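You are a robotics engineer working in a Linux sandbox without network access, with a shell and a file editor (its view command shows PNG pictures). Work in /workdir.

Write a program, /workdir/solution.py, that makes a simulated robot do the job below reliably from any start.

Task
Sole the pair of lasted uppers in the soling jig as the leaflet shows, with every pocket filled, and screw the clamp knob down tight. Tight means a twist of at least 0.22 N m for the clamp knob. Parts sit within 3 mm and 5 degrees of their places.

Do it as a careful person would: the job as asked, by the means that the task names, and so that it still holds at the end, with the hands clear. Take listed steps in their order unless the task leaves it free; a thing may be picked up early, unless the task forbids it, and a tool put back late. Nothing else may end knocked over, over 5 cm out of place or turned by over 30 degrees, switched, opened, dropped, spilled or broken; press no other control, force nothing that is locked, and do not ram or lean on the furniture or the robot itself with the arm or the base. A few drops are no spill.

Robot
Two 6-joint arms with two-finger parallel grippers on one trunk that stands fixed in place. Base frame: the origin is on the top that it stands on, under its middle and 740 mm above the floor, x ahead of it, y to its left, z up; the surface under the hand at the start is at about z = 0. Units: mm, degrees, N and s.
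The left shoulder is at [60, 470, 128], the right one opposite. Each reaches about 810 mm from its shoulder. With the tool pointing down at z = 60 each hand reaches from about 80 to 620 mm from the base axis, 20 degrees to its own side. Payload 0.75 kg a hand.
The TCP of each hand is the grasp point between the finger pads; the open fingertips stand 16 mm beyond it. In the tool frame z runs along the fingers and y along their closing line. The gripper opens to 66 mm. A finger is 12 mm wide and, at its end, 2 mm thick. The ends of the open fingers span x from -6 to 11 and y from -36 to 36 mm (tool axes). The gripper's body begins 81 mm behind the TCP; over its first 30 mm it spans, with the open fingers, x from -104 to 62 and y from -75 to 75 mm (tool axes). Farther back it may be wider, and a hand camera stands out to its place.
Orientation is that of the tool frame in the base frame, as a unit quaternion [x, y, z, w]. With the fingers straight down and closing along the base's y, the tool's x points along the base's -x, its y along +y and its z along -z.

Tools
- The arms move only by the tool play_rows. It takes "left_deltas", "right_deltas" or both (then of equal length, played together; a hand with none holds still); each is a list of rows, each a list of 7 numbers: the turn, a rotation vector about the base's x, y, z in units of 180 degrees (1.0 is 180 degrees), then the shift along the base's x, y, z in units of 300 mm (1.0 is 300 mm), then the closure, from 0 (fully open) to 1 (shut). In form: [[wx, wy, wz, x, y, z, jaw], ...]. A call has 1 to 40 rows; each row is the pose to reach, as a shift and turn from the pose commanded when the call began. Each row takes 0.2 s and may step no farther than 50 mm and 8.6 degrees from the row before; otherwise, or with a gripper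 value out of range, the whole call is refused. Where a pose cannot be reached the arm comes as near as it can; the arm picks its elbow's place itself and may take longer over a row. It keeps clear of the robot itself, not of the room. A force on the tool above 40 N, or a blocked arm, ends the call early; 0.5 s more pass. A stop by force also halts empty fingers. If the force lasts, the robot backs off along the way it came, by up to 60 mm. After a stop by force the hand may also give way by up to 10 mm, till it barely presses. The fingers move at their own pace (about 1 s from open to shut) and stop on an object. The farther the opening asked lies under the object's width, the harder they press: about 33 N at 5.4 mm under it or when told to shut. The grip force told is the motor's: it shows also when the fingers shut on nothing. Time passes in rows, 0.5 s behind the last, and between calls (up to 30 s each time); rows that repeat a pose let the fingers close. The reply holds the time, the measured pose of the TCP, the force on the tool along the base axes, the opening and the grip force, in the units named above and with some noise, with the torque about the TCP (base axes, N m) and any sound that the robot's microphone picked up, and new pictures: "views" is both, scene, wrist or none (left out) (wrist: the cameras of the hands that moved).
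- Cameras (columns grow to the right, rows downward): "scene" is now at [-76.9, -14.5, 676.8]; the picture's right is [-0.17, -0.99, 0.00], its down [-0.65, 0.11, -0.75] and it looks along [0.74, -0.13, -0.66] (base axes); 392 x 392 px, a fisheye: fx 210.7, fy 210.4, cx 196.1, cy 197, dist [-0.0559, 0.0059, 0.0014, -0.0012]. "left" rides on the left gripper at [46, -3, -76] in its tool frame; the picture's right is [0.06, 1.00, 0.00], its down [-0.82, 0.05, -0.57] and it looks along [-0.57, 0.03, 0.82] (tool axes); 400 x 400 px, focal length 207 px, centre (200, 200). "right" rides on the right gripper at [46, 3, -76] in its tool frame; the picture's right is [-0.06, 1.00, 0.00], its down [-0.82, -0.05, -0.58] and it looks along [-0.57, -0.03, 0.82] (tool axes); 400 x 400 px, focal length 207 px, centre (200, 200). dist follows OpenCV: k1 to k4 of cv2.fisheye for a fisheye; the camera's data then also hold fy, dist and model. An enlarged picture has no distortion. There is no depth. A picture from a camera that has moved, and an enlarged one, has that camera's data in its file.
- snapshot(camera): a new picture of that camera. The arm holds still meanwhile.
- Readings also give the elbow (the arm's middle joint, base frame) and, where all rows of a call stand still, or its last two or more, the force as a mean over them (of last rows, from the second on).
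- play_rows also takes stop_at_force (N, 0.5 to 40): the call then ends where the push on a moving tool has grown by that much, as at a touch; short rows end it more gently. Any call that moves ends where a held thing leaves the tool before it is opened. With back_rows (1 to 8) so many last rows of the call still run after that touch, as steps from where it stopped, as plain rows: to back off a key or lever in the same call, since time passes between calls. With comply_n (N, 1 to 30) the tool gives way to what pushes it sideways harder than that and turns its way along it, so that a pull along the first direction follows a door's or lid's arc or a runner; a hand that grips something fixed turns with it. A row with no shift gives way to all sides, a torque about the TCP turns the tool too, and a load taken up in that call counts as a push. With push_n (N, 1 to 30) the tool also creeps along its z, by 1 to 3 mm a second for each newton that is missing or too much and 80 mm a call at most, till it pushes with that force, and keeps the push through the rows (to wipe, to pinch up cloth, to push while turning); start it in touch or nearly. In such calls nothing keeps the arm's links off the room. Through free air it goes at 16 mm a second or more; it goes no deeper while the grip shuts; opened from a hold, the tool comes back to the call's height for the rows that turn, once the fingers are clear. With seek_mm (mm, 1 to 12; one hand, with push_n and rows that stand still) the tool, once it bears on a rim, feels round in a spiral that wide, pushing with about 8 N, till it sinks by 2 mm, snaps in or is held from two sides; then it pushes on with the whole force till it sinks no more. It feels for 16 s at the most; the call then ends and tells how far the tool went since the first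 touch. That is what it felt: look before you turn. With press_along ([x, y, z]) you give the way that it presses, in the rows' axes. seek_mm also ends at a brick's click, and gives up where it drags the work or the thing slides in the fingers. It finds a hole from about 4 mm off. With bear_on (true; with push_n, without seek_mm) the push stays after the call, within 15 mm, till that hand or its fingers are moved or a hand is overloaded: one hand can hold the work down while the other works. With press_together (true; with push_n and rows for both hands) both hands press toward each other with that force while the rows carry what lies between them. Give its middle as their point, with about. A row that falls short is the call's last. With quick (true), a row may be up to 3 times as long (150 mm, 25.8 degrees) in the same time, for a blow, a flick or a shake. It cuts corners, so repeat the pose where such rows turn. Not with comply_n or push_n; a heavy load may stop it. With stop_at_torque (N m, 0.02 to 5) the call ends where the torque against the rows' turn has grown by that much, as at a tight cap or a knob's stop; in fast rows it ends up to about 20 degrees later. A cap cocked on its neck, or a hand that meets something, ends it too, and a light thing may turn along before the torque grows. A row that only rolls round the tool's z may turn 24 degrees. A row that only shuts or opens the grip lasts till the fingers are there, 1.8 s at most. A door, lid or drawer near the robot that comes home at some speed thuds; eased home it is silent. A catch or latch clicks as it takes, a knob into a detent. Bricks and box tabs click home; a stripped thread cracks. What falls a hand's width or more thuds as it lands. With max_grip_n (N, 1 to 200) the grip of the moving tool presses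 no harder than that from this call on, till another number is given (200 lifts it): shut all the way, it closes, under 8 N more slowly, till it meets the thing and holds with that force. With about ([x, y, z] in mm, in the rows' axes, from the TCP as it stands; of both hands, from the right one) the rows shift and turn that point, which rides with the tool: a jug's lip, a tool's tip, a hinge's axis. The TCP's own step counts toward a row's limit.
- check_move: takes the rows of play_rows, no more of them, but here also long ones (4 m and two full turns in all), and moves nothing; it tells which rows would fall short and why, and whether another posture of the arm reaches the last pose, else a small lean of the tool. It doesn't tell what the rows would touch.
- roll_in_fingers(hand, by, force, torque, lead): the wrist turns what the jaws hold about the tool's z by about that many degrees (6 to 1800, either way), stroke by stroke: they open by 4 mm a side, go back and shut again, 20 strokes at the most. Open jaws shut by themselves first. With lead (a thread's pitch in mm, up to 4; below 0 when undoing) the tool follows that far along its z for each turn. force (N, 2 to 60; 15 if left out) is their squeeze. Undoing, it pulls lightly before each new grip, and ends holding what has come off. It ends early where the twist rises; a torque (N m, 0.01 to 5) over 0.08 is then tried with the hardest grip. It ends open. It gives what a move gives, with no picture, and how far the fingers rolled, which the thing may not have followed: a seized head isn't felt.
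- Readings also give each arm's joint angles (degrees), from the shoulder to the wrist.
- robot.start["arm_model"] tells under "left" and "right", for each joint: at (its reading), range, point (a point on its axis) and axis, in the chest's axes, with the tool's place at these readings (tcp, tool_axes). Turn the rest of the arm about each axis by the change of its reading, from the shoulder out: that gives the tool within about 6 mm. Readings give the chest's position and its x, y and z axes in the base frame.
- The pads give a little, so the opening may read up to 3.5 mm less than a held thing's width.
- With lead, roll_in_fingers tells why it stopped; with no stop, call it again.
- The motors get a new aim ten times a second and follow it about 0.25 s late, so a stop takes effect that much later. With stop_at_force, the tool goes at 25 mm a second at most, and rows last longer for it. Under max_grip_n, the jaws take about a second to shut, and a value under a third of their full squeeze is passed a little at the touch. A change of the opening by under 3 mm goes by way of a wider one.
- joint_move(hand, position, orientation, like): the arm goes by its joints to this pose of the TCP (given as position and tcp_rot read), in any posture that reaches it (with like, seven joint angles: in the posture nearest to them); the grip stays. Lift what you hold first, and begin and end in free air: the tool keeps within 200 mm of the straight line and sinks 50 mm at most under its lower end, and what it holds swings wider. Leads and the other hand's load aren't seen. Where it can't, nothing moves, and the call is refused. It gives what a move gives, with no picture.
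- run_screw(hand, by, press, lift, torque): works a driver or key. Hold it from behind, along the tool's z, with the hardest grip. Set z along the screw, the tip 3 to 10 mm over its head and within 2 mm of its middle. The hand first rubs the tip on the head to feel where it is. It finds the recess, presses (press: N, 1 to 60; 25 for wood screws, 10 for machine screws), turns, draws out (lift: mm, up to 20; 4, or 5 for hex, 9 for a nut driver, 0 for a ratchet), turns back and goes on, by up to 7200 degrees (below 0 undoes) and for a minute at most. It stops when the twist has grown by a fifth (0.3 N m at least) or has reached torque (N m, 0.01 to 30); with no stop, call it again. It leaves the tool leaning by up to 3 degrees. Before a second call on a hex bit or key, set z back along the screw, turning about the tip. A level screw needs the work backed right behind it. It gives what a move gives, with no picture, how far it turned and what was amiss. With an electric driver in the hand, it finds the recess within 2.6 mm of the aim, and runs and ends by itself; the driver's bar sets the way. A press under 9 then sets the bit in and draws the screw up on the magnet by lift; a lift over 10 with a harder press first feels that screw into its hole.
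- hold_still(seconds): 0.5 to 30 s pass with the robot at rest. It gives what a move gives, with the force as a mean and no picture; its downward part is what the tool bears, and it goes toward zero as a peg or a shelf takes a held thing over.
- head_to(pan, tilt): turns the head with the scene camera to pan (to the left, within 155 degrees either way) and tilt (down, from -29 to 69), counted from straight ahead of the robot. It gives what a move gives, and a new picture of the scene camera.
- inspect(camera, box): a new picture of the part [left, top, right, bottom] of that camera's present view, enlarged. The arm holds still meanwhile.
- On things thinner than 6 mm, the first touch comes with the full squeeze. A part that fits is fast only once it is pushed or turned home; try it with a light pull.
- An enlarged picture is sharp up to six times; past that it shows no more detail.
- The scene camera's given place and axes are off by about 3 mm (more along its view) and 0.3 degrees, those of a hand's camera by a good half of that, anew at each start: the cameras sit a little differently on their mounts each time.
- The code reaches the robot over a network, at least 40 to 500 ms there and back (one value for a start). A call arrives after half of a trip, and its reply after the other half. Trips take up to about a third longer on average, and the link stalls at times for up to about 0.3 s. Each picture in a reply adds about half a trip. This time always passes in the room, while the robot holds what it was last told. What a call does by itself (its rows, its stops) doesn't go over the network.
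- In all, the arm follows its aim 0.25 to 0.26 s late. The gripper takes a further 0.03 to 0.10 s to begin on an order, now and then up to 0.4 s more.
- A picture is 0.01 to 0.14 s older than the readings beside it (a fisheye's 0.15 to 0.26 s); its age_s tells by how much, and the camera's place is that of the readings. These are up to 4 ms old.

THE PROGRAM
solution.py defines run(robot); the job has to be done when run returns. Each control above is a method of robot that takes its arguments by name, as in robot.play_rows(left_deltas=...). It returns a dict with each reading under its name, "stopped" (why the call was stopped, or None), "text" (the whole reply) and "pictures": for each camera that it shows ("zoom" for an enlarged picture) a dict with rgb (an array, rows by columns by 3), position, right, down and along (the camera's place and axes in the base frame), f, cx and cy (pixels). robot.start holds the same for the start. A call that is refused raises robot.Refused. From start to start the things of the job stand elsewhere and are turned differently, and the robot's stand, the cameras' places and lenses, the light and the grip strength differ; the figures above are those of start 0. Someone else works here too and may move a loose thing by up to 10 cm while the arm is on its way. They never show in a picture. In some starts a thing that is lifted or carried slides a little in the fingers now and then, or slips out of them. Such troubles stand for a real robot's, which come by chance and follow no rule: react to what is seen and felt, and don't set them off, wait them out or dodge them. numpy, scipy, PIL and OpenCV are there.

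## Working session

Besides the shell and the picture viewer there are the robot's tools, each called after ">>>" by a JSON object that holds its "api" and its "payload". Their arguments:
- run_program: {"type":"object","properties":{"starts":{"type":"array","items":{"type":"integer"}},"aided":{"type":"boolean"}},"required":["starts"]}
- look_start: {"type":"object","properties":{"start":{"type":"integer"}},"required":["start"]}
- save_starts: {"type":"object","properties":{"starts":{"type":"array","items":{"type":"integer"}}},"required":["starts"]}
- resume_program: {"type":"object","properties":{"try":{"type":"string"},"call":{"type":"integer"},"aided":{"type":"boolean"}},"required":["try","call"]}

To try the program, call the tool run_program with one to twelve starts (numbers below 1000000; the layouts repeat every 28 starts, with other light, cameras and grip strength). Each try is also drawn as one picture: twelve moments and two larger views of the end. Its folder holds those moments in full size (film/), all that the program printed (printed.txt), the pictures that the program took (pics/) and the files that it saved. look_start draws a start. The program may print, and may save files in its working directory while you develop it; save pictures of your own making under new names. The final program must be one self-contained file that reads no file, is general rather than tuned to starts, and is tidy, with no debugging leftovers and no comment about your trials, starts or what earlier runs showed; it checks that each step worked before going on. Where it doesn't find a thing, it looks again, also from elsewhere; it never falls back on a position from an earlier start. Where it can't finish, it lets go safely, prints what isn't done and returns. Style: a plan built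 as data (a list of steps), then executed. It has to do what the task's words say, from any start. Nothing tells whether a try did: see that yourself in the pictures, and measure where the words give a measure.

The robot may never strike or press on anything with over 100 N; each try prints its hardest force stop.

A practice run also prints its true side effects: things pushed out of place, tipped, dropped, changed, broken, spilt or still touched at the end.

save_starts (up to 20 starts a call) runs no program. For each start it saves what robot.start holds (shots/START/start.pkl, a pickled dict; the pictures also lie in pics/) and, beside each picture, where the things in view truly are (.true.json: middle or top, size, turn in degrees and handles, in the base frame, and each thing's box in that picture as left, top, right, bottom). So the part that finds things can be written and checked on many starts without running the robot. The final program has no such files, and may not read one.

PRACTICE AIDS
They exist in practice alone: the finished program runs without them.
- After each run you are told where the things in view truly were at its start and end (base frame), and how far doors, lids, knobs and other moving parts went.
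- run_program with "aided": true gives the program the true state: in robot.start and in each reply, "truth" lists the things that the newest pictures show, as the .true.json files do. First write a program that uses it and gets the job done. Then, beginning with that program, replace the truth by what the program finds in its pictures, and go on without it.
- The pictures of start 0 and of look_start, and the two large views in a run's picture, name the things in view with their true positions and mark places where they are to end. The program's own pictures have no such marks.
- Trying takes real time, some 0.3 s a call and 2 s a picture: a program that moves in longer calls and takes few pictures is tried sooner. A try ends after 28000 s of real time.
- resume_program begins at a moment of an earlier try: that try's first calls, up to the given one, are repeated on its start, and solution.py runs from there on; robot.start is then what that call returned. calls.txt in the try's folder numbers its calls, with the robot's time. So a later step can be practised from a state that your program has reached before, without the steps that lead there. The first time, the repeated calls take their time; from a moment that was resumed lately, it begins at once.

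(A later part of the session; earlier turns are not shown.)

```bash
cd /workdir && cat src/a_geo.py src/b_fit.py
```

```text
from collections import namedtuple
from itertools import islice

import cv2
import numpy as np
from scipy.spatial import ConvexHull
from scipy.spatial.transform import Rotation


# ---------------------------------------------------------------- geometry (mm; poses are 4 x 4)

def pose(p=(0, 0, 0), R=None):
    T = np.eye(4)
    T[:3, 3] = p
    if R is not None:
        T[:3, :3] = R
    return T


def turn(axis, degrees):
    c, s = np.cos(np.radians(degrees)), np.sin(np.radians(degrees))
    i, j = {'x': (1, 2), 'y': (2, 0), 'z': (0, 1)}[axis]
    T = np.eye(4)
    T[i, i], T[i, j], T[j, i], T[j, j] = c, -s, s, c
    return T


def shift(x=0.0, y=0.0, z=0.0):
    return pose((x, y, z))


def flat(x, y, z, yaw):
    return shift(x, y, z) @ turn('z', yaw)


def twist(v):
    """The pose of a shift (mm) and a rotation vector (degrees)."""
    return pose(v[:3], cv2.Rodrigues(np.radians(np.asarray(v[3:6], float)))[0])


def untwist(T):
    return np.r_[T[:3, 3], Rotation.from_matrix(T[:3, :3]).as_rotvec(degrees=True)]


def inv(T):
    return np.linalg.inv(T)


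def carry(T, points):
    return np.asarray(points, float) @ T[:3, :3].T + T[:3, 3]


def yaw_of(T):
    return np.degrees(np.arctan2(T[1, 0], T[0, 0]))


def wrap(degrees, period=360.0):
    return (degrees + period / 2) % period - period / 2


def norm(v):
    return np.linalg.norm(v, axis=-1)


def unit(v):
    return v / (norm(v)[..., None] + 1e-12)


def circle(radius, count=24, x=0.0, y=0.0):
    a = np.arange(count) * 2 * np.pi / count
    return np.c_[x + radius * np.cos(a), y + radius * np.sin(a)]


def rectangle(length, width, x=0.0, y=0.0):
    return np.array([[1, -1], [1, 1], [-1, 1], [-1, -1]]) * [length / 2, width / 2] + [x, y]


def at_height(outline, z):
    return np.c_[outline, np.full(len(outline), float(z))]


def prism(outline, low, high):
    return np.vstack([at_height(outline, low), at_height(outline, high)])


def grown(outline, by):
    """A closed anticlockwise outline, moved outward."""
    along = unit(np.roll(outline, -1, 0) - outline)
    out = np.c_[along[:, 1], -along[:, 0]]
    mitre = out + np.roll(out, 1, 0)
    return outline + by * mitre / np.sum(mitre * out, 1)[:, None]


def oval(length, width, squareness, x=0.0, count=24):
    c = circle(1.0, count)
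    return np.sign(c) * np.abs(c) ** (2 / squareness) * [length / 2, width / 2] + [x, 0]


def mirrored(points):
    """The same outline or line on the other side of the x axis, running the same way round."""
    points = np.array(points, float)[::-1]
    points[:, 1] *= -1
    return points


def band(outer, inner):
    return np.vstack([outer, outer[:1], inner[:1], inner[::-1]])


def bevelled(outline, height, bevel):
    return np.vstack([prism(outline, bevel, height - bevel), prism(grown(outline, -bevel), 0, height)])


def skin(corners, spacing):
    """Points all over the convex hull of these corners."""
    points = []
    for a, b, c in corners[ConvexHull(corners, qhull_options='QJ').simplices]:
        n = int(max(norm(b - a), norm(c - a), norm(c - b)) / spacing) + 1
        points += [a + (b - a) * i / n + (c - a) * j / n for i in range(n + 1) for j in range(n + 1 - i)]
    _, first = np.unique(np.round(np.array(points) / spacing), axis=0, return_index=True)
    return np.vstack([corners, np.array(points)[first]])


# ---------------------------------------------------------------- fitting shapes to the edges in pictures

class Shape:
    """Corner points, with the convex pieces, marked lines and solids that are made of them.

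    A look is a colour weighting that rises from the inside of an edge to its outside.
    """

    def __init__(self, margin=1.5):
        self.margin = margin
        self.points = np.zeros((0, 3))
        self.pieces, self.lines, self.solids = [], [], []

    def _keep(self, points):
        first = len(self.points)
        self.points = np.vstack([self.points, points])
        return np.arange(first, len(self.points))

    def piece(self, points, look, either=False, group=None, weight=1.0):
        """A convex piece whose silhouette shows; the pieces of a group have one silhouette."""
        self.pieces.append((self._keep(points), look, either, group, weight))
        return self

    def line(self, points, look, either=False, weight=1.0, closed=True):
        """An edge that runs anticlockwise round its inside; a closed one shows only from above."""
        index = self._keep(points)
        self.lines.append((np.r_[index, index[0]] if closed else index, look, either, weight))
        return self

    def solid(self, points):
        """A convex body that hides what lies behind it."""
        self.solids.append(np.unique(ConvexHull(points).equations.round(4), axis=0))
        return self


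class View:
    """A picture without distortion, and its camera's pose as given."""

    def __init__(self, picture):
        self.rgb = picture['rgb'].astype(np.float32)
        self.f = float(picture['f'])
        self.centre = np.array([picture['cx'], picture['cy']], float) - 0.5
        axes = np.array([picture['right'], picture['down'], picture['along']]).T
        self.given = pose(picture['position'], Rotation.from_matrix(axes).as_matrix())
        self.size = np.array(self.rgb.shape[1::-1])

    def pixels(self, points):
        return self.centre + self.f * points[:, :2] / np.maximum(points[:, 2:], 1.0)

    def rays(self, pixels):
        return np.c_[(np.atleast_2d(pixels) - self.centre) / self.f, np.ones(len(np.atleast_2d(pixels)))]

    def colours(self, pixels):
        maps = pixels.astype(np.float32).reshape(len(pixels), -1, 2)
        found = cv2.remap(self.rgb, maps, None, cv2.INTER_LINEAR, borderMode=cv2.BORDER_REPLICATE)
        return found.reshape(*pixels.shape[:-1], 3)


def hidden(points, shape, T, margin):
    """Which points (camera frame) lie behind the solids of a shape at T."""
    back = inv(T)
    eye, ends = back[:3, 3], carry(back, points)
    result = np.zeros(len(points), bool)
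    for planes in shape.solids:
        start = planes[:, :3] @ eye + planes[:, 3] - margin
        rate = (ends - eye) @ planes[:, :3].T
        meet = -start / np.where(np.abs(rate) < 1e-9, 1e-9, rate)
        enter = np.where(rate < 0, meet, 0).max(1)
        leave = np.where(rate >= 0, meet, 1).min(1)
        result |= np.maximum(enter, 0) < np.minimum(leave, 1)
    return result


class Edges:
    """Sample points on the edges that a shape at T (camera frame) shows in a view."""

    def __init__(self, view, shape, T, covers, spacing=4.0):
        seen = carry(T, shape.points)
        flat_points = view.pixels(seen)
        spans, unions = [], {}
        for index, look, either, group, weight in shape.pieces:
            if seen[index, 2].min() < 12:
                continue
            ring = index[cv2.convexHull(flat_points[index].astype(np.float32), returnPoints=False).ravel()]
            if weight:
                spans.append((np.r_[ring, ring[0]], 1.0, look, either, group, weight))
            if group:
                mask = unions.setdefault(group, np.zeros(view.size[::-1], np.uint8))
                cv2.fillConvexPoly(mask, np.round(flat_points[ring] * 16).astype(np.int32), 1, shift=4)
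        eye_height = inv(T)[2, 3]
        for index, look, either, weight in shape.lines:
            if index[0] != index[-1] or eye_height > shape.points[index, 2].max():
                spans.append((index, -1.0, look, either, None, weight))
        parts = [self._sample(view, seen, flat_points, span, unions, spacing) for span in spans]
        table = np.vstack(parts) if parts else np.zeros((0, 12))
        first, second, share = table[:, 0].astype(int), table[:, 1].astype(int), table[:, 2:3]
        points = seen[first] * (1 - share) + seen[second] * share
        keep = np.ones(len(table), bool)
        for other, where, margin in covers:
            keep &= ~hidden(points, other, where, margin)
        table = table[keep]
        self.first, self.second, self.share = first[keep], second[keep], share[keep]
        self.pixels, self.normals, self.looks = table[:, 3:5], table[:, 5:7], table[:, 7:10]
        self.either, self.weights = table[:, 10] > 0, table[:, 11]
        self.view, self.points = view, self.among(shape.points)

    @staticmethod
    def _sample(view, seen, flat_points, span, unions, spacing):
        ring, side, look, either, group, weight = span
        a, b = ring[:-1], ring[1:]
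        ahead = (seen[a, 2] > 12) & (seen[b, 2] > 12)
        a, b = a[ahead], b[ahead]
        step = flat_points[b] - flat_points[a]
        lengths = norm(step)
        ends = np.cumsum(lengths)
        if not len(ends) or ends[-1] < 2 * spacing:
            return np.zeros((0, 12))
        marks = np.arange(spacing / 2, ends[-1], spacing)
        k = np.searchsorted(ends, marks)
        t = 1 - (ends[k] - marks) / np.maximum(lengths[k], 1e-9)
        pixels = flat_points[a[k]] + t[:, None] * step[k]
        normals = side * unit(np.c_[step[k, 1], -step[k, 0]])
        share = t * seen[a[k], 2] / (t * seen[a[k], 2] + (1 - t) * seen[b[k], 2])
        table = np.c_[a[k], b[k], share, pixels, normals, np.tile([*look, either, weight], (len(k), 1))]
        table = table[np.all((pixels > 3) & (pixels < view.size - 4), 1)]
        if group:
            beyond = np.round(table[:, 3:5] + 2.0 * table[:, 5:7]).astype(int)
            table = table[unions[group][beyond[:, 1], beyond[:, 0]] == 0]
        return table

    def __len__(self):
        return len(self.pixels)

    def among(self, points):
        return points[self.first] * (1 - self.share) + points[self.second] * self.share

    def offsets(self, T, points=None):
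        """How far the samples have moved outward, in pixels, if the shape is at T."""
        moved = self.view.pixels(carry(T, self.points if points is None else points))
        return np.sum((moved - self.pixels) * self.normals, 1)

    def scan(self, reach):
        """Find the candidate edges along each sample's normal: their offsets and strengths."""
        steps = np.arange(-reach - 2, reach + 3.0)
        across = np.c_[-self.normals[:, 1], self.normals[:, 0]]
        grid = self.pixels[:, None] + steps[:, None] * self.normals[:, None]
        colours = sum(self.view.colours(grid + side * across[:, None]) for side in (-1, 0, 1)) / 3
        value = np.einsum('nsc,nc->ns', colours, self.looks)
        slope = value[:, 2:] - value[:, :-2]
        slope = np.where(self.either[:, None], np.abs(slope), slope)
        left, mid, right = slope[:, :-2], slope[:, 1:-1], slope[:, 2:]
        peak = (mid > left) & (mid >= right)
        self.found = steps[2:-2] + np.where(peak, (right - left) / np.maximum(4 * mid - 2 * left - 2 * right, 1e-6), 0)
        level = colours.max(2)
        contrast = mid / (np.maximum(level[:, 4:], level[:, :-4]) + 30)
        self.strength = np.where(peak, np.clip((contrast - 0.02) / 0.12, 0, 1) + 0.3 * np.clip(contrast, 0, 1), 0)

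    def choose(self, offsets, spread):
        """The likeliest candidate for each sample, and how much it counts."""
        score = self.strength * np.exp(-0.5 * ((self.found - offsets[:, None]) / spread) ** 2)
        best = score.argmax(1)
        rows = np.arange(len(best))
        return self.found[rows, best], np.minimum(score[rows, best], 1.0)

    def vote(self, reach):
        """The shift of the whole pattern within the picture that meets the most edges, and its score."""
        pad = reach + 2
        smooth = cv2.GaussianBlur(self.view.rgb, (0, 0), 1.3)
        level = cv2.dilate(smooth.max(2), np.ones((5, 5), np.uint8))[..., None] + 30
        slopes = [np.pad(np.gradient(smooth, axis=a) / level, ((pad, pad), (pad, pad), (0, 0))) for a in (1, 0)]
        total = np.zeros((2 * reach + 1,) * 2)
        for (u, v), n, look, either in zip(np.round(self.pixels).astype(int) + pad, self.normals, self.looks, self.either):
            window = np.s_[v - reach:v + reach + 1, u - reach:u + reach + 1]
            slope = (n[0] * slopes[0][window] + n[1] * slopes[1][window]) @ look
            total += np.tanh((np.abs(slope) * 0.6 if either else np.maximum(slope, 0)) / 0.05)
        v, u = np.unravel_index(total.argmax(), total.shape)
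        return np.array([u - reach, v - reach], float), total.max() / max(len(self), 1)


def edges_in(layout, spacing=4.0):
    """The edges of every tracked shape. A layout lists (view, shape, pose in the camera frame, tracked)."""
    return [Edges(view, shape, T, [(s, W, s.margin) for v, s, W, _ in layout if v is view and s is not shape], spacing)
            for view, shape, T, tracked in layout if tracked]


def tracked_poses(layout):
    return [T for _, _, T, tracked in layout if tracked]


def linearise(layout_of, x, edges):
    """The change of each sample's pixel position with the unknowns."""
    def pixels(values):
        return np.vstack([e.view.pixels(carry(T, e.points)) for e, T in zip(edges, tracked_poses(layout_of(values)))])
    base = pixels(x)
    return np.stack([(pixels(x + step) - base) / 0.01 for step in 0.01 * np.eye(len(x))], 2)


def coarse_fit(layout_of, x, information, reach):
    """Move the unknowns so that the first tracked shape lies where its pattern fits best."""
    edges = edges_in(layout_of(x), 6.0)[:1]
    if len(edges[0]) < 6:
        return x, 0.0
    offset, score = edges[0].vote(reach)
    J = linearise(layout_of, x, edges).reshape(-1, len(x))
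    weight = 10.0 / len(edges[0])
    wanted = np.tile(offset, len(edges[0]))
    return x + np.linalg.solve(weight * J.T @ J + information, weight * J.T @ wanted), score


class Fit:
    """The unknowns that lay the tracked shapes on their edges, given a prior round zero."""

    NOISE = 1.0

    def __init__(self, layout_of, x, information, reaches=(8, 4, 2)):
        for reach in reaches:
            edges = edges_in(layout_of(x))
            J = np.einsum('nk,nkj->nj', np.vstack([e.normals for e in edges]), linearise(layout_of, x, edges))
            cuts = np.cumsum([len(e) for e in edges])[:-1]
            trust = np.concatenate([e.weights for e in edges]) / self.NOISE ** 2
            step = np.zeros(len(x))
            for e in edges:
                if len(e):
                    e.scan(reach + 1)
            for spread in np.geomspace(reach * 0.6, max(0.7, reach * 0.2), 6):
                picks = [e.choose(o, spread) if len(e) else (o, o) for e, o in zip(edges, np.split(J @ step, cuts))]
                found, weight = (np.concatenate(column) for column in zip(*picks))
                weighted = J.T * (weight * trust / max(1.0, spread))
                step = np.linalg.solve(weighted @ J + information, weighted @ found - information @ x)
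            x = x + step
        self.x, self.edges, self.picks = x, edges, picks
        self.evidence = weighted @ J
        self.covariance = np.linalg.inv(self.evidence + information)
        self.counts = [len(e) for e in edges]
        self.scores = [float(np.average(w, weights=e.weights)) if len(e) else 0.0 for e, (_, w) in zip(edges, picks)]


def prior(*deviations):
    return np.diag(1.0 / np.square(np.concatenate([np.atleast_1d(d) for d in deviations]).astype(float)))


class Belief:
    """Named groups of unknowns with one joint Gaussian estimate."""

    def __init__(self):
        self.mean, self.covariance, self.index = np.zeros(0), np.zeros((0, 0)), {}

    def __getitem__(self, name):
        return self.mean[self.index[name]]

    def reset(self, name, deviations):
        if name not in self.index:
            self.index[name] = np.arange(len(self.mean), len(self.mean) + len(deviations))
            self.mean = np.pad(self.mean, (0, len(deviations)))
            self.covariance = np.pad(self.covariance, (0, len(deviations)))
        self.fade(name, 0.0, deviations)

    def fade(self, name, kept, deviations):
        """Let a group forget what it knew, down to the kept share."""
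        i = self.index[name]
        self.mean[i] *= kept
        self.covariance[i] *= kept
        self.covariance[:, i] *= kept
        self.covariance[i, i] += (1 - kept ** 2) * np.square(deviations)

    def loosen(self, name, deviations):
        i = self.index[name]
        self.covariance[i, i] += np.square(deviations)

    def deviation(self, name):
        return np.sqrt(np.diag(self.covariance)[self.index[name]])

    def fit(self, names, layout_from, reaches=(8, 4, 2), search=0, guesses=({},)):
        """Fit these groups to pictures; layout_from takes their values. The belief stays as it is.

        Each guess maps (group, place) to a first offset; the best of the fits that begin there is given.
        """
        index = np.concatenate([self.index[n] for n in names])
        known = {n: self.mean[i] for n, i in self.index.items()}
        cuts = np.cumsum([len(self.index[n]) for n in names])[:-1]
        information = np.linalg.inv(self.covariance[np.ix_(index, index)])

        def values(x):
            return {**known, **dict(zip(names, np.split(self.mean[index] + x, cuts)))}

        def layout_of(x):
            return layout_from(values(x))

        def fit_from(guess):
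            x = np.zeros(len(index))
            for (name, place), offset in guess.items():
                x[index == self.index[name][place]] = offset
            if search:
                x, _ = coarse_fit(layout_of, x, information, search)
            fit = Fit(layout_of, x, information, reaches)
            fit.index, fit.information, fit.values = index, information, values(fit.x)
            fit.surprise = float(np.sqrt(fit.x @ information @ fit.x))
            return fit

        return max(map(fit_from, guesses), key=lambda fit: np.dot(fit.scores, fit.counts) - fit.surprise ** 2 / 8)

    def accept(self, fit):
        gain = self.covariance[:, fit.index] @ fit.information
        self.mean = self.mean + gain @ fit.x
        change = self.covariance[np.ix_(fit.index, fit.index)] - fit.covariance
        self.covariance = self.covariance - gain @ change @ gain.T
        self.covariance = (self.covariance + self.covariance.T) / 2
```

```bash
cd /workdir && cat src/d_shapes.py src/f_plan.py
```

```text
# ---------------------------------------------------------------- the hand, the jig and the parts

def look_of(*rgb):
    """The colour weighting that is blind to every shade of this colour, and rises toward grey."""
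    colour = unit(np.array(rgb, float))
    look = 1 - colour.sum() * colour
    return tuple(look / np.abs(look).max())


def tint_of(*rgb):
    """The colour weighting that is blind to every grey, and rises away from this colour."""
    look = np.mean(rgb) - np.array(rgb, float)
    return tuple(look / np.abs(look).max())


DARK, BRIGHT = (1 / 3, 1 / 3, 1 / 3), (-1 / 3, -1 / 3, -1 / 3)
BLUE, TEAL, GREEN, MAGENTA = (50, 95, 190), (50, 185, 145), (50, 145, 70), (165, 82, 115)
YELLOW, ORANGE, RED, PINK = (215, 180, 45), (230, 125, 40), (185, 52, 42), (215, 135, 130)

FINGERTIP = np.array([[8.4, 0.0, 17.7], [-1.3, 0.0, 16.3]])
FINGER_EDGE = np.array([[14.04, 14.82, -12], [8.41, 0.48, 17.67], [-1.23, -0.07, 16.27], [-21.52, 5.53, -40]])
FINGER_BLADE = np.vstack([FINGERTIP, FINGERTIP + [0, 2, 0], [[-26, 6, -52], [-26, 26, -52], [18, 4, -37], [18, 24, -37]]])
FINGER_ROOT = np.array([[x, y, z] for x, z in ((18, -37), (27, -43), (29, -54), (18, -80), (-26, -52), (-22, -80))
                        for y in (4.5, 27)])
FINGERS = {side: Shape(2.0).line((FINGER_EDGE * [1, side, 1])[::side], DARK, closed=False)
           .solid(np.maximum(FINGER_BLADE, [-99, 2.9, -99]) * [1, side, 1]).solid(FINGER_ROOT * [1, side, 1]) for side in (-1, 1)}
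FINGER_SKIN = np.vstack([skin(FINGER_BLADE, 2.5), skin(FINGER_ROOT, 6)])
BODY_SKIN = np.vstack([skin(prism(outline, low, high), 7) for outline, low, high in (
    (rectangle(46, 152), -105, -71), (rectangle(42, 24, 43), -100, -63),
    (rectangle(84, 46, -63), -140, -90), (circle(38, 8), -235, -105))])


def hand_points(gap):
    """Points on the hand, in the tool frame."""
    finger = FINGER_SKIN + [0, gap / 2, 0]
    return np.vstack([finger, finger * [1, -1, 1], BODY_SKIN])


Grip = namedtuple('Grip', 'x y yaw width tips cost')
Colour = namedtuple('Colour', 'hue saturation brightness relief', defaults=[0])


class Kind:
    """One sort of thing, in its own frame with z = 0 at its underside.

    shapes: what the cameras see of it.  blocks: (outline, height), the room that it takes.
    grips: where the fingertips may close on it.  turns: the turns about z that leave it the same.
    colour and patch: the tint, relative to the table's, and the (outline, height) that it is found by.
    """

    def __init__(self, name, shapes, blocks, grips=(), turns=(0,), colour=None, patch=None):
        self.name, self.shapes, self.blocks, self.grips, self.turns = name, shapes, blocks, grips, turns
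        self.colour, self.patch = colour, patch or blocks[0]
        self.middle = np.r_[(self.patch[0].min(0) + self.patch[0].max(0)) / 2, 0]
        self.height = max(height for _, height in blocks)
        self.skin = skin(prism(blocks[0][0], 0, 3), 7) if grips else None


ANY_TURN, HALF_TURN = tuple(range(0, 360, 15)), (0, 180)

PLATE_TOP = 12.0
STUD_X, STUD_RADIUS, STUD_TOP = -41.4, 3.8, 151.7
HEEL_ARC = np.array([[-59.6, 86.0], [-66.8, 83.5], [-75.2, 78.0], [-80.9, 69.5], [-82.0, 62.2],
                     [-80.8, 54.8], [-76.1, 47.2], [-67.9, 41.4], [-59.8, 38.2]])
TOE_ARC = np.array([[58.6, 26.8], [68.4, 29.1], [77.0, 33.8], [83.0, 40.3], [86.2, 47.8], [86.7, 55.4],
                    [85.9, 62.2], [82.3, 69.7], [75.5, 77.0], [69.1, 81.3], [61.2, 85.4]])
JIG_LETTERS = ([[10.9, 69.5], [-10.7, 69.4], [-11.1, 53.2], [-7.3, 53.4], [-7.3, 65.1], [10.9, 65.1]],
               [[9.2, -54.2], [-9.0, -54.1], [-9.3, -57.9], [-2.1, -57.9], [-2.7, -62.8], [-9.0, -66.8], [-10.5, -72.5],
                [-2.0, -66.5], [1.0, -69.5], [4.6, -70.3], [7.8, -68.7], [9.6, -64.5]])
LEFT_SOLE = np.array([
    [-77.1, -6.8], [-73.2, -11.9], [-66.3, -16.5], [-54.7, -20.0], [-43.0, -22.4], [-30.2, -23.8], [-16.4, -25.1],
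    [-2.4, -26.4], [11.6, -27.7], [25.6, -29.1], [38.9, -29.9], [48.6, -29.9], [58.7, -28.7], [66.9, -26.1],
    [73.1, -22.0], [76.7, -17.0], [78.5, -11.6], [78.7, -5.1], [77.0, 1.5], [72.9, 7.3], [65.0, 13.3], [54.1, 19.1],
    [42.6, 23.4], [30.7, 26.7], [20.5, 28.0], [11.2, 27.9], [-1.9, 26.5], [-15.8, 24.9], [-29.6, 23.8], [-42.0, 22.4],
    [-53.3, 20.1], [-65.0, 16.8], [-73.0, 12.1], [-76.9, 7.0], [-78.5, 2.2], [-78.4, -1.9]])
SOLE_WIDTHS = ((-25, 48.5), (-12, 50.9), (0, 53.3), (12, 55.7))
OUTSOLE_FLOOR, MIDSOLE_BED, POCKET_DEPTH = 3.15, 16.8, 10.0
ROUND_POCKETS, LIGHT_POCKET, SHANK_POCKET = ((-53.95, 0.0), (40.17, 8.16), (40.17, -14.11)), (-28.1, 0.0), (4.8, 0.0)
NECK, NECK_TOP, CAP_SEAT = (-43.7, -1.05), 81.7, 75.0
UPPER_LINES = ([[-16.7, 17.3, 44.4], [-13.4, 13.2, 49.2], [-9.0, 7.8, 54.7], [-7.2, -0.2, 57.0],
                [-8.4, -8.4, 55.2], [-11.8, -13.3, 51.1], [-15.4, -17.9, 46.8]],
               [[-1.1, -18.4, 41.7], [2.4, -13.7, 45.6], [5.0, -8.3, 48.9], [5.9, -0.3, 50.4],
                [4.7, 7.4, 48.6], [0.3, 15.8, 43.0], [-4.1, 18.1, 39.6]],
               [[50.1, -25.1, 11.6], [61.6, -21.5, 13.8], [68.8, -15.8, 14.7], [71.1, -8.6, 14.6],
                [69.6, -0.7, 14.0], [63.2, 5.8, 14.5], [52.6, 13.0, 13.1]])
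BAR_SEAT, THREAD_START = 125.0, 144.0


def jig_kind():
    arcs, plate, stud = Shape(), Shape(-1.0), Shape()
    outline = rectangle(207.7, 248.1)
    blocks = [(outline, PLATE_TOP), (circle(STUD_RADIUS + 1, 12, STUD_X), STUD_TOP + 2)]
    for middle in (HEEL_ARC, TOE_ARC, mirrored(HEEL_ARC), mirrored(TOE_ARC)):
        along = unit(np.gradient(middle, axis=0))
        out = np.c_[along[:, 1], -along[:, 0]]
        blocks.append((np.vstack([middle + 4.2 * out, (middle - 4.2 * out)[::-1]]), PLATE_TOP + 6))
        for k in range(len(middle) - 1):
            m, n = middle[k:k + 2], out[k:k + 2]
            arcs.piece(np.vstack([prism(m + 4.16 * n, PLATE_TOP, PLATE_TOP + 5.86), prism(m - 4.16 * n, PLATE_TOP, PLATE_TOP + 4.16),
                                  at_height(m - 2.46 * n, PLATE_TOP + 5.86)]), look_of(*BLUE), group='arcs')
    plate.line(at_height(outline, PLATE_TOP), DARK, True, 0.5).solid(prism(outline, -5, PLATE_TOP))
    for x, y in rectangle(188, 228):
        plate.piece(prism(circle(4.83, 6, x, y), PLATE_TOP, PLATE_TOP + 1.5), DARK)
    for letter in JIG_LETTERS:
        plate.line(at_height(letter, PLATE_TOP), DARK)
    rod = prism(circle(STUD_RADIUS, 16, STUD_X), PLATE_TOP, STUD_TOP)
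    return Kind('jig', [arcs, plate, stud.piece(rod, DARK, True).solid(rod)], blocks)


def leaflet_kind(lean=0.53):
    """The leaflet leans back from its lower edge, whose middle is its origin."""
    corners = np.array([[262 * lean, 210, 264], [0, 210, 2], [0, -210, 2], [262 * lean, -210, 264]])
    sheet = Shape().line(corners, BRIGHT, closed=False).solid(np.vstack([corners, corners + [20, 0, 0]]))
    steps = [(rectangle(196 - z * lean, 424, 97 + z * lean / 2), z + 10) for z in range(0, 260, 10)]
    return Kind('leaflet', [sheet], steps)


def sided(side, points):
    return np.array(points, float) if side == 'left' else mirrored(points)


def sole_grips(extra, tips, rim, floor):
    """Across the whole sole or, where there is no room beside it, on its rim."""
    across = [Grip(x, 0, yaw, width + extra, tips, abs(x) / 25) for x, width in SOLE_WIDTHS for yaw in HALF_TURN]
    edge = (dict(SOLE_WIDTHS)[0] + extra - rim) / 2
    return across + [Grip(0, sign * edge, yaw + 5.5 * sign, rim, floor + 0.8, 9) for sign in (-1, 1) for yaw in HALF_TURN]


def sole_edge(side, margin, z):
    return at_height(sided(side, grown(LEFT_SOLE, margin)), z)


def outsole_kind(side):
    outline, inner = (sole_edge(side, margin, 0)[:, :2] for margin in (1.4, -1.5))
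    shape = Shape(0.5).piece(np.vstack([sole_edge(side, 1.54, 1.6), sole_edge(side, 1.41, 7.9)]), look_of(*MAGENTA), weight=0.6)
    shape.piece(np.vstack([sole_edge(side, 0.66, 0.4), sole_edge(side, 1.29, 8.4)]), tint_of(*MAGENTA), weight=0.6)
    shape.line(at_height(inner, 6.4), DARK, weight=0.3).solid(prism(outline, -1.5, 7))
    return Kind(side + ' outsole', [shape], [(outline, OUTSOLE_FLOOR), (band(outline, inner), 9)], sole_grips(2.8, 2.5, 2.9, OUTSOLE_FLOOR),
                colour=Colour(28, 0.22, (-1.6, 0.2)), patch=(outline, 6))


def midsole_kind(side):
    outline, inner = (sole_edge(side, margin, 0)[:, :2] for margin in (0.9, -2.66))
    shape = Shape(-0.3)
    for pocket in [circle(9.6, 20, *centre) for centre in ROUND_POCKETS] + [rectangle(19.2, 27.05, *LIGHT_POCKET),
                                                                            rectangle(35.3, 15.35, *SHANK_POCKET)]:
        shape.line(at_height(sided(side, pocket), 16.35), DARK)
    shape.line(at_height(inner, 21.0), DARK, weight=0.3).line(sole_edge(side, -0.1, 22.85), BRIGHT, weight=0.4)
    shape.solid(prism(outline, -1, MIDSOLE_BED - 2.5))
    return Kind(side + ' midsole', [shape], [(outline, MIDSOLE_BED), (band(outline, inner), 22.8)], sole_grips(2.6, 13, 3.5, MIDSOLE_BED),
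                colour=Colour(None, 0.3, (-0.9, 2.0), 0.04), patch=(outline, 18))


def upper_kind(side):
    centre = np.multiply(NECK, [1, SIDES[side]])
    base, neck = sided(side, grown(LEFT_SOLE, -4)), oval(38.8, 18.6, 2.71) + centre
    peg = np.vstack([prism(neck, 50, NECK_TOP - 1.5), at_height(grown(neck, -1.5), NECK_TOP)])
    ring, angle = oval(49.9, 25.3, 2.28, -1.0, 16) + centre, np.arange(16) * np.pi / 8
    rise = 55.2 + 1.8 * np.cos(angle) + 5.4 * np.cos(2 * angle) - 0.4 * np.cos(3 * angle)
    collar = np.vstack([np.c_[grown(ring, 3.1 * c), rise + 3.1 * s] for c, s in circle(1.0, 12)[[-2, -1, 0, 1, 2, 3]]])
    *strap, toe = (sided(side, line) for line in UPPER_LINES)
    bulk = np.vstack([prism(base, 1, 10), toe, collar, *strap, [[-73, 0, 30], [-62, 14, 30], [-62, -14, 30]]])
    top = Shape(1).piece(peg, look_of(*TEAL), group='neck').piece(np.c_[grown(ring, -2.3), rise], tint_of(*TEAL), group='neck', weight=0.3).solid(peg)
    body = Shape(1).piece(collar, tint_of(*PINK), weight=0.5).line(toe, DARK, closed=False).solid(bulk - [0, 0, 4])
    body.piece(prism(base, 1, 8), DARK, True, 'body', 0.5).piece(bulk, DARK, group='body', weight=0)
    for edge in strap:
        body.line(edge, BRIGHT, closed=False)
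    blocks = [(base, 24), (oval(120, 48, 3, -16), 42), (oval(84, 38, 3, -34), 58), (grown(ring, 3), 64), (neck, NECK_TOP)]
    return Kind('lasted ' + side + ' upper', [top, body], blocks, [Grip(*centre, yaw, 18.5, 67, 0) for yaw in HALF_TURN],
                colour=Colour(-173, 0.5, (-1.6, 0.4)), patch=(grown(neck, 3), 75))


def block_kind(name, outline, height, bevel, rgb, colour, turns, tips, hole=0.0):
    """A part that is one bevelled prism, held across its middle."""
    body = bevelled(outline, height, bevel)
    shape = Shape(0.3).piece(body, look_of(*rgb) if rgb else DARK).solid(body)
    if rgb:
        shape.line(at_height(grown(outline, -bevel / 4), height - bevel / 2), tint_of(*rgb), weight=0.5)
    if hole:
        shape.line(at_height(circle(hole), height - 0.5), DARK)
    length, width = np.ptp(outline, axis=0)
    grips = [Grip(0, 0, 0, width, tips, 0)]
    if turns == HALF_TURN and length < 40:
        grips.append(Grip(0, 0, 90, length, tips, 0))
    return Kind(name, [shape], [(outline, height)], grips, turns, colour)


JIG, LEAFLET = jig_kind(), leaflet_kind()
OUTSOLE, MIDSOLE, UPPER = ({side: make(side) for side in SIDES} for make in (outsole_kind, midsole_kind, upper_kind))
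SHANK = block_kind('arch shank', rectangle(33.8, 13.9), 10, 0.45, BLUE, Colour(124, 0.45, (-2, 0.3)), HALF_TURN, 4.5)
LIGHT = block_kind('heel light', rectangle(17.8, 25.7), 10, 0.7, GREEN, Colour(-143, 0.35, (-2, 0.3)), HALF_TURN, 4.5)
PAD = block_kind('cushion pad', circle(8.93), 10, 1.0, ORANGE, Colour(-57, 0.45, (-1.5, 0.4)), ANY_TURN, 4.5)
CAP = block_kind('press cap', oval(48.6, 28.3, 2.67), 18, 1.0, RED, Colour(-5, 0.5, (-2, 0.2)), HALF_TURN, 5)
BAR = block_kind('press bar', rectangle(155.5, 27.6), 12, 0.3, YELLOW, Colour(-84, 0.55, (-1.2, 0.6)), HALF_TURN, 2.5, 4.7)
KNOB = block_kind('clamp knob', circle(18), 18, 1.0, None, Colour(None, 0.4, (-4, -0.55)), ANY_TURN, 5, 4.4)


# ---------------------------------------------------------------- choosing grips and ways

Grasp = namedtuple('Grasp', 'tool width cost')
Choice = namedtuple('Choice', 'cost arm grasp pick_turn place_turn')
LEANS = (0, -6, 6, -12, 12, -20, 20, -28, 28)


def grasps(kind):
    """The tool poses, in a kind's own frame, that it can be held with."""
    result = []
    for grip in kind.grips:
        for lean in LEANS:
            R = turn('z', grip.yaw) @ DOWN @ turn('y', lean)
            tips = carry(R, FINGERTIP)
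            middle = [*tips.mean(0)[:2], tips[:, 2].min()]
            tool = shift(grip.x, grip.y, grip.tips) @ shift(*np.negative(middle)) @ R
            result.append(Grasp(tool, grip.width, grip.cost + (lean / 15) ** 2))
    return result


def station_cost(arm, ground, points, T, rise):
    """How awkward it is for the tool to come down to T from that much higher."""
    slack = arm.slack(arm.solve(T))
    if slack < 0:
        return np.inf
    room = ground.room(carry(T, points))
    if room < 0:
        return np.inf
    slack = min(slack, arm.slack(arm.solve(shift(z=rise) @ T)))
    return 12 / (1 + room) + 20 / (4 + slack) if slack >= 0 else np.inf


def stations(arm, ground, kind, T, rise, chosen=None):
    """For each grasp of a part at T: its least cost over the part's turns, and that turn."""
    result = []
    for grasp in chosen or grasps(kind):
        points = hand_points(grasp.width + 5)
        result.append(min((station_cost(arm, ground, points, T @ turn('z', t) @ grasp.tool, rise), t) for t in kind.turns))
    return result


def best_choice(arm, kind, picks, places, chosen=None):
    return min((Choice(grasp.cost + pick[0] + place[0], arm, grasp, pick[1], place[1])
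                for grasp, pick, place in zip(chosen or grasps(kind), picks, places)), key=lambda choice: choice.cost)


def cheapest(kind, costs, count=4):
    """The few grasps that suit a station best, with their entries."""
    pairs = sorted(zip(grasps(kind), costs), key=lambda pair: pair[0].cost + pair[1][0])[:count]
    return [grasp for grasp, _ in pairs], [entry for _, entry in pairs]


def free_spots(ground, kind, near):
    """Some poses near a point at which a part can lie on the table with room all round."""
    grid = sorted(((x, y) for x in range(110, 440, 30) for y in range(-420, 421, 30)), key=lambda p: norm(np.subtract(p, near)))
    yaws = [0] if kind.turns == ANY_TURN else range(0, 360 // len(kind.turns), 45)
    margin = skin(prism(grown(kind.blocks[0][0], 6), 1, 3), 6)
    spots = (flat(x, y, 0, yaw) for x, y in grid for yaw in yaws)
    return list(islice((spot for spot in spots if ground.room(carry(spot, margin)) >= 11), 12 * len(yaws)))


def relay(arms, ground, part, picks, places):
    """The best way to move a part to a free spot from which it can be put in its place: (cost, choice, spot)."""
    kind, best = part.kind, (np.inf, None, None)
    first = min(arms, key=lambda arm: min(picks[arm]))
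    second = min(arms, key=lambda arm: min(places[arm]))
    first_grasps, first_picks = cheapest(kind, picks[first])
    second_grasps, second_places = cheapest(kind, places[second])
    for spot in free_spots(ground, kind, (200, (first.shoulder[1] + second.shoulder[1]) * 0.3)):
        choice = best_choice(first, kind, first_picks, stations(first, ground, kind, spot, 30, first_grasps), first_grasps)
        onward = best_choice(second, kind, stations(second, ground, kind, spot, 30, second_grasps), second_places, second_grasps)
        best = min(best, (choice.cost + onward.cost, choice, spot), key=lambda entry: entry[0])
    return best


def raised(arm, T, height, pull=0.0):
    """The joints for the tool at least this high above T, drawn toward the shoulder as far as it takes."""
    toward = np.r_[unit(arm.shoulder[:2] - T[:2, 3]), 0]
    for extra in range(0, 200, 10):
        joints = arm.solve(shift(*(toward * (pull + extra))) @ shift(z=max(0.0, height - T[2, 3])) @ T)
        if arm.slack(joints) >= -2:
            return joints
    return None


def between(arm, a, b):
    """Evenly spaced joints from a (left out) to b."""
    tools = [arm.forward(a + (b - a) * share) for share in np.linspace(0, 1, 7)]
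    steps = np.array([untwist(inv(one) @ other) for one, other in zip(tools, tools[1:])])
    count = int(6 * max(norm(steps[:, :3]).max() / 38, norm(steps[:, 3:]).max() / 7)) + 1
    return [a + (b - a) * (k + 1) / count for k in range(count)]


def route(arm, ground, points, goal):
    """The lowest way to these joints on which the points (tool frame) keep clear of everything."""
    start, end = arm.pose(), arm.pose(joints=goal)
    ends = [carry(T, points[::40]) for T in (start, end)]
    best, lowest = (-np.inf, None), min(start[2, 3], end[2, 3])
    ways = [(height, pull) for height in (0, 90, 120, 150, 180, 215, 250, 300) for pull in (0, 70, 150) if not 0 < height < lowest]
    for height, pull in sorted(ways, key=lambda way: way[0] + way[1]):
        corners = [arm.joints, raised(arm, start, height, pull), raised(arm, end, height, pull), goal]
        if any(corner is None for corner in corners):
            continue
        path = [joints for a, b in zip(corners, corners[1:]) if norm(a - b) > 0.3 for joints in between(arm, a, b) + [b]] or [goal]
        spare = 0.0
        for a, b in zip([arm.joints] + path, path):
            for share in (0.33, 0.67, 1.0):
                T = arm.pose(joints=a + (b - a) * share)
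                away = min(norm(carry(T, points[::40]) - there).max() for there in ends)
                need = np.clip((away - 12) / 4, 0, 15)
                if need:
                    spare = min(spare, ground.room(carry(shift(z=-need) @ T, points)) - min(need, 11))
            if spare <= best[0]:
                break
        if spare > -1:
            return path
        best = max(best, (spare, path), key=lambda entry: entry[0])
    if best[0] < -7:
        raise Trouble('there is no clear way')
    return best[1]
```

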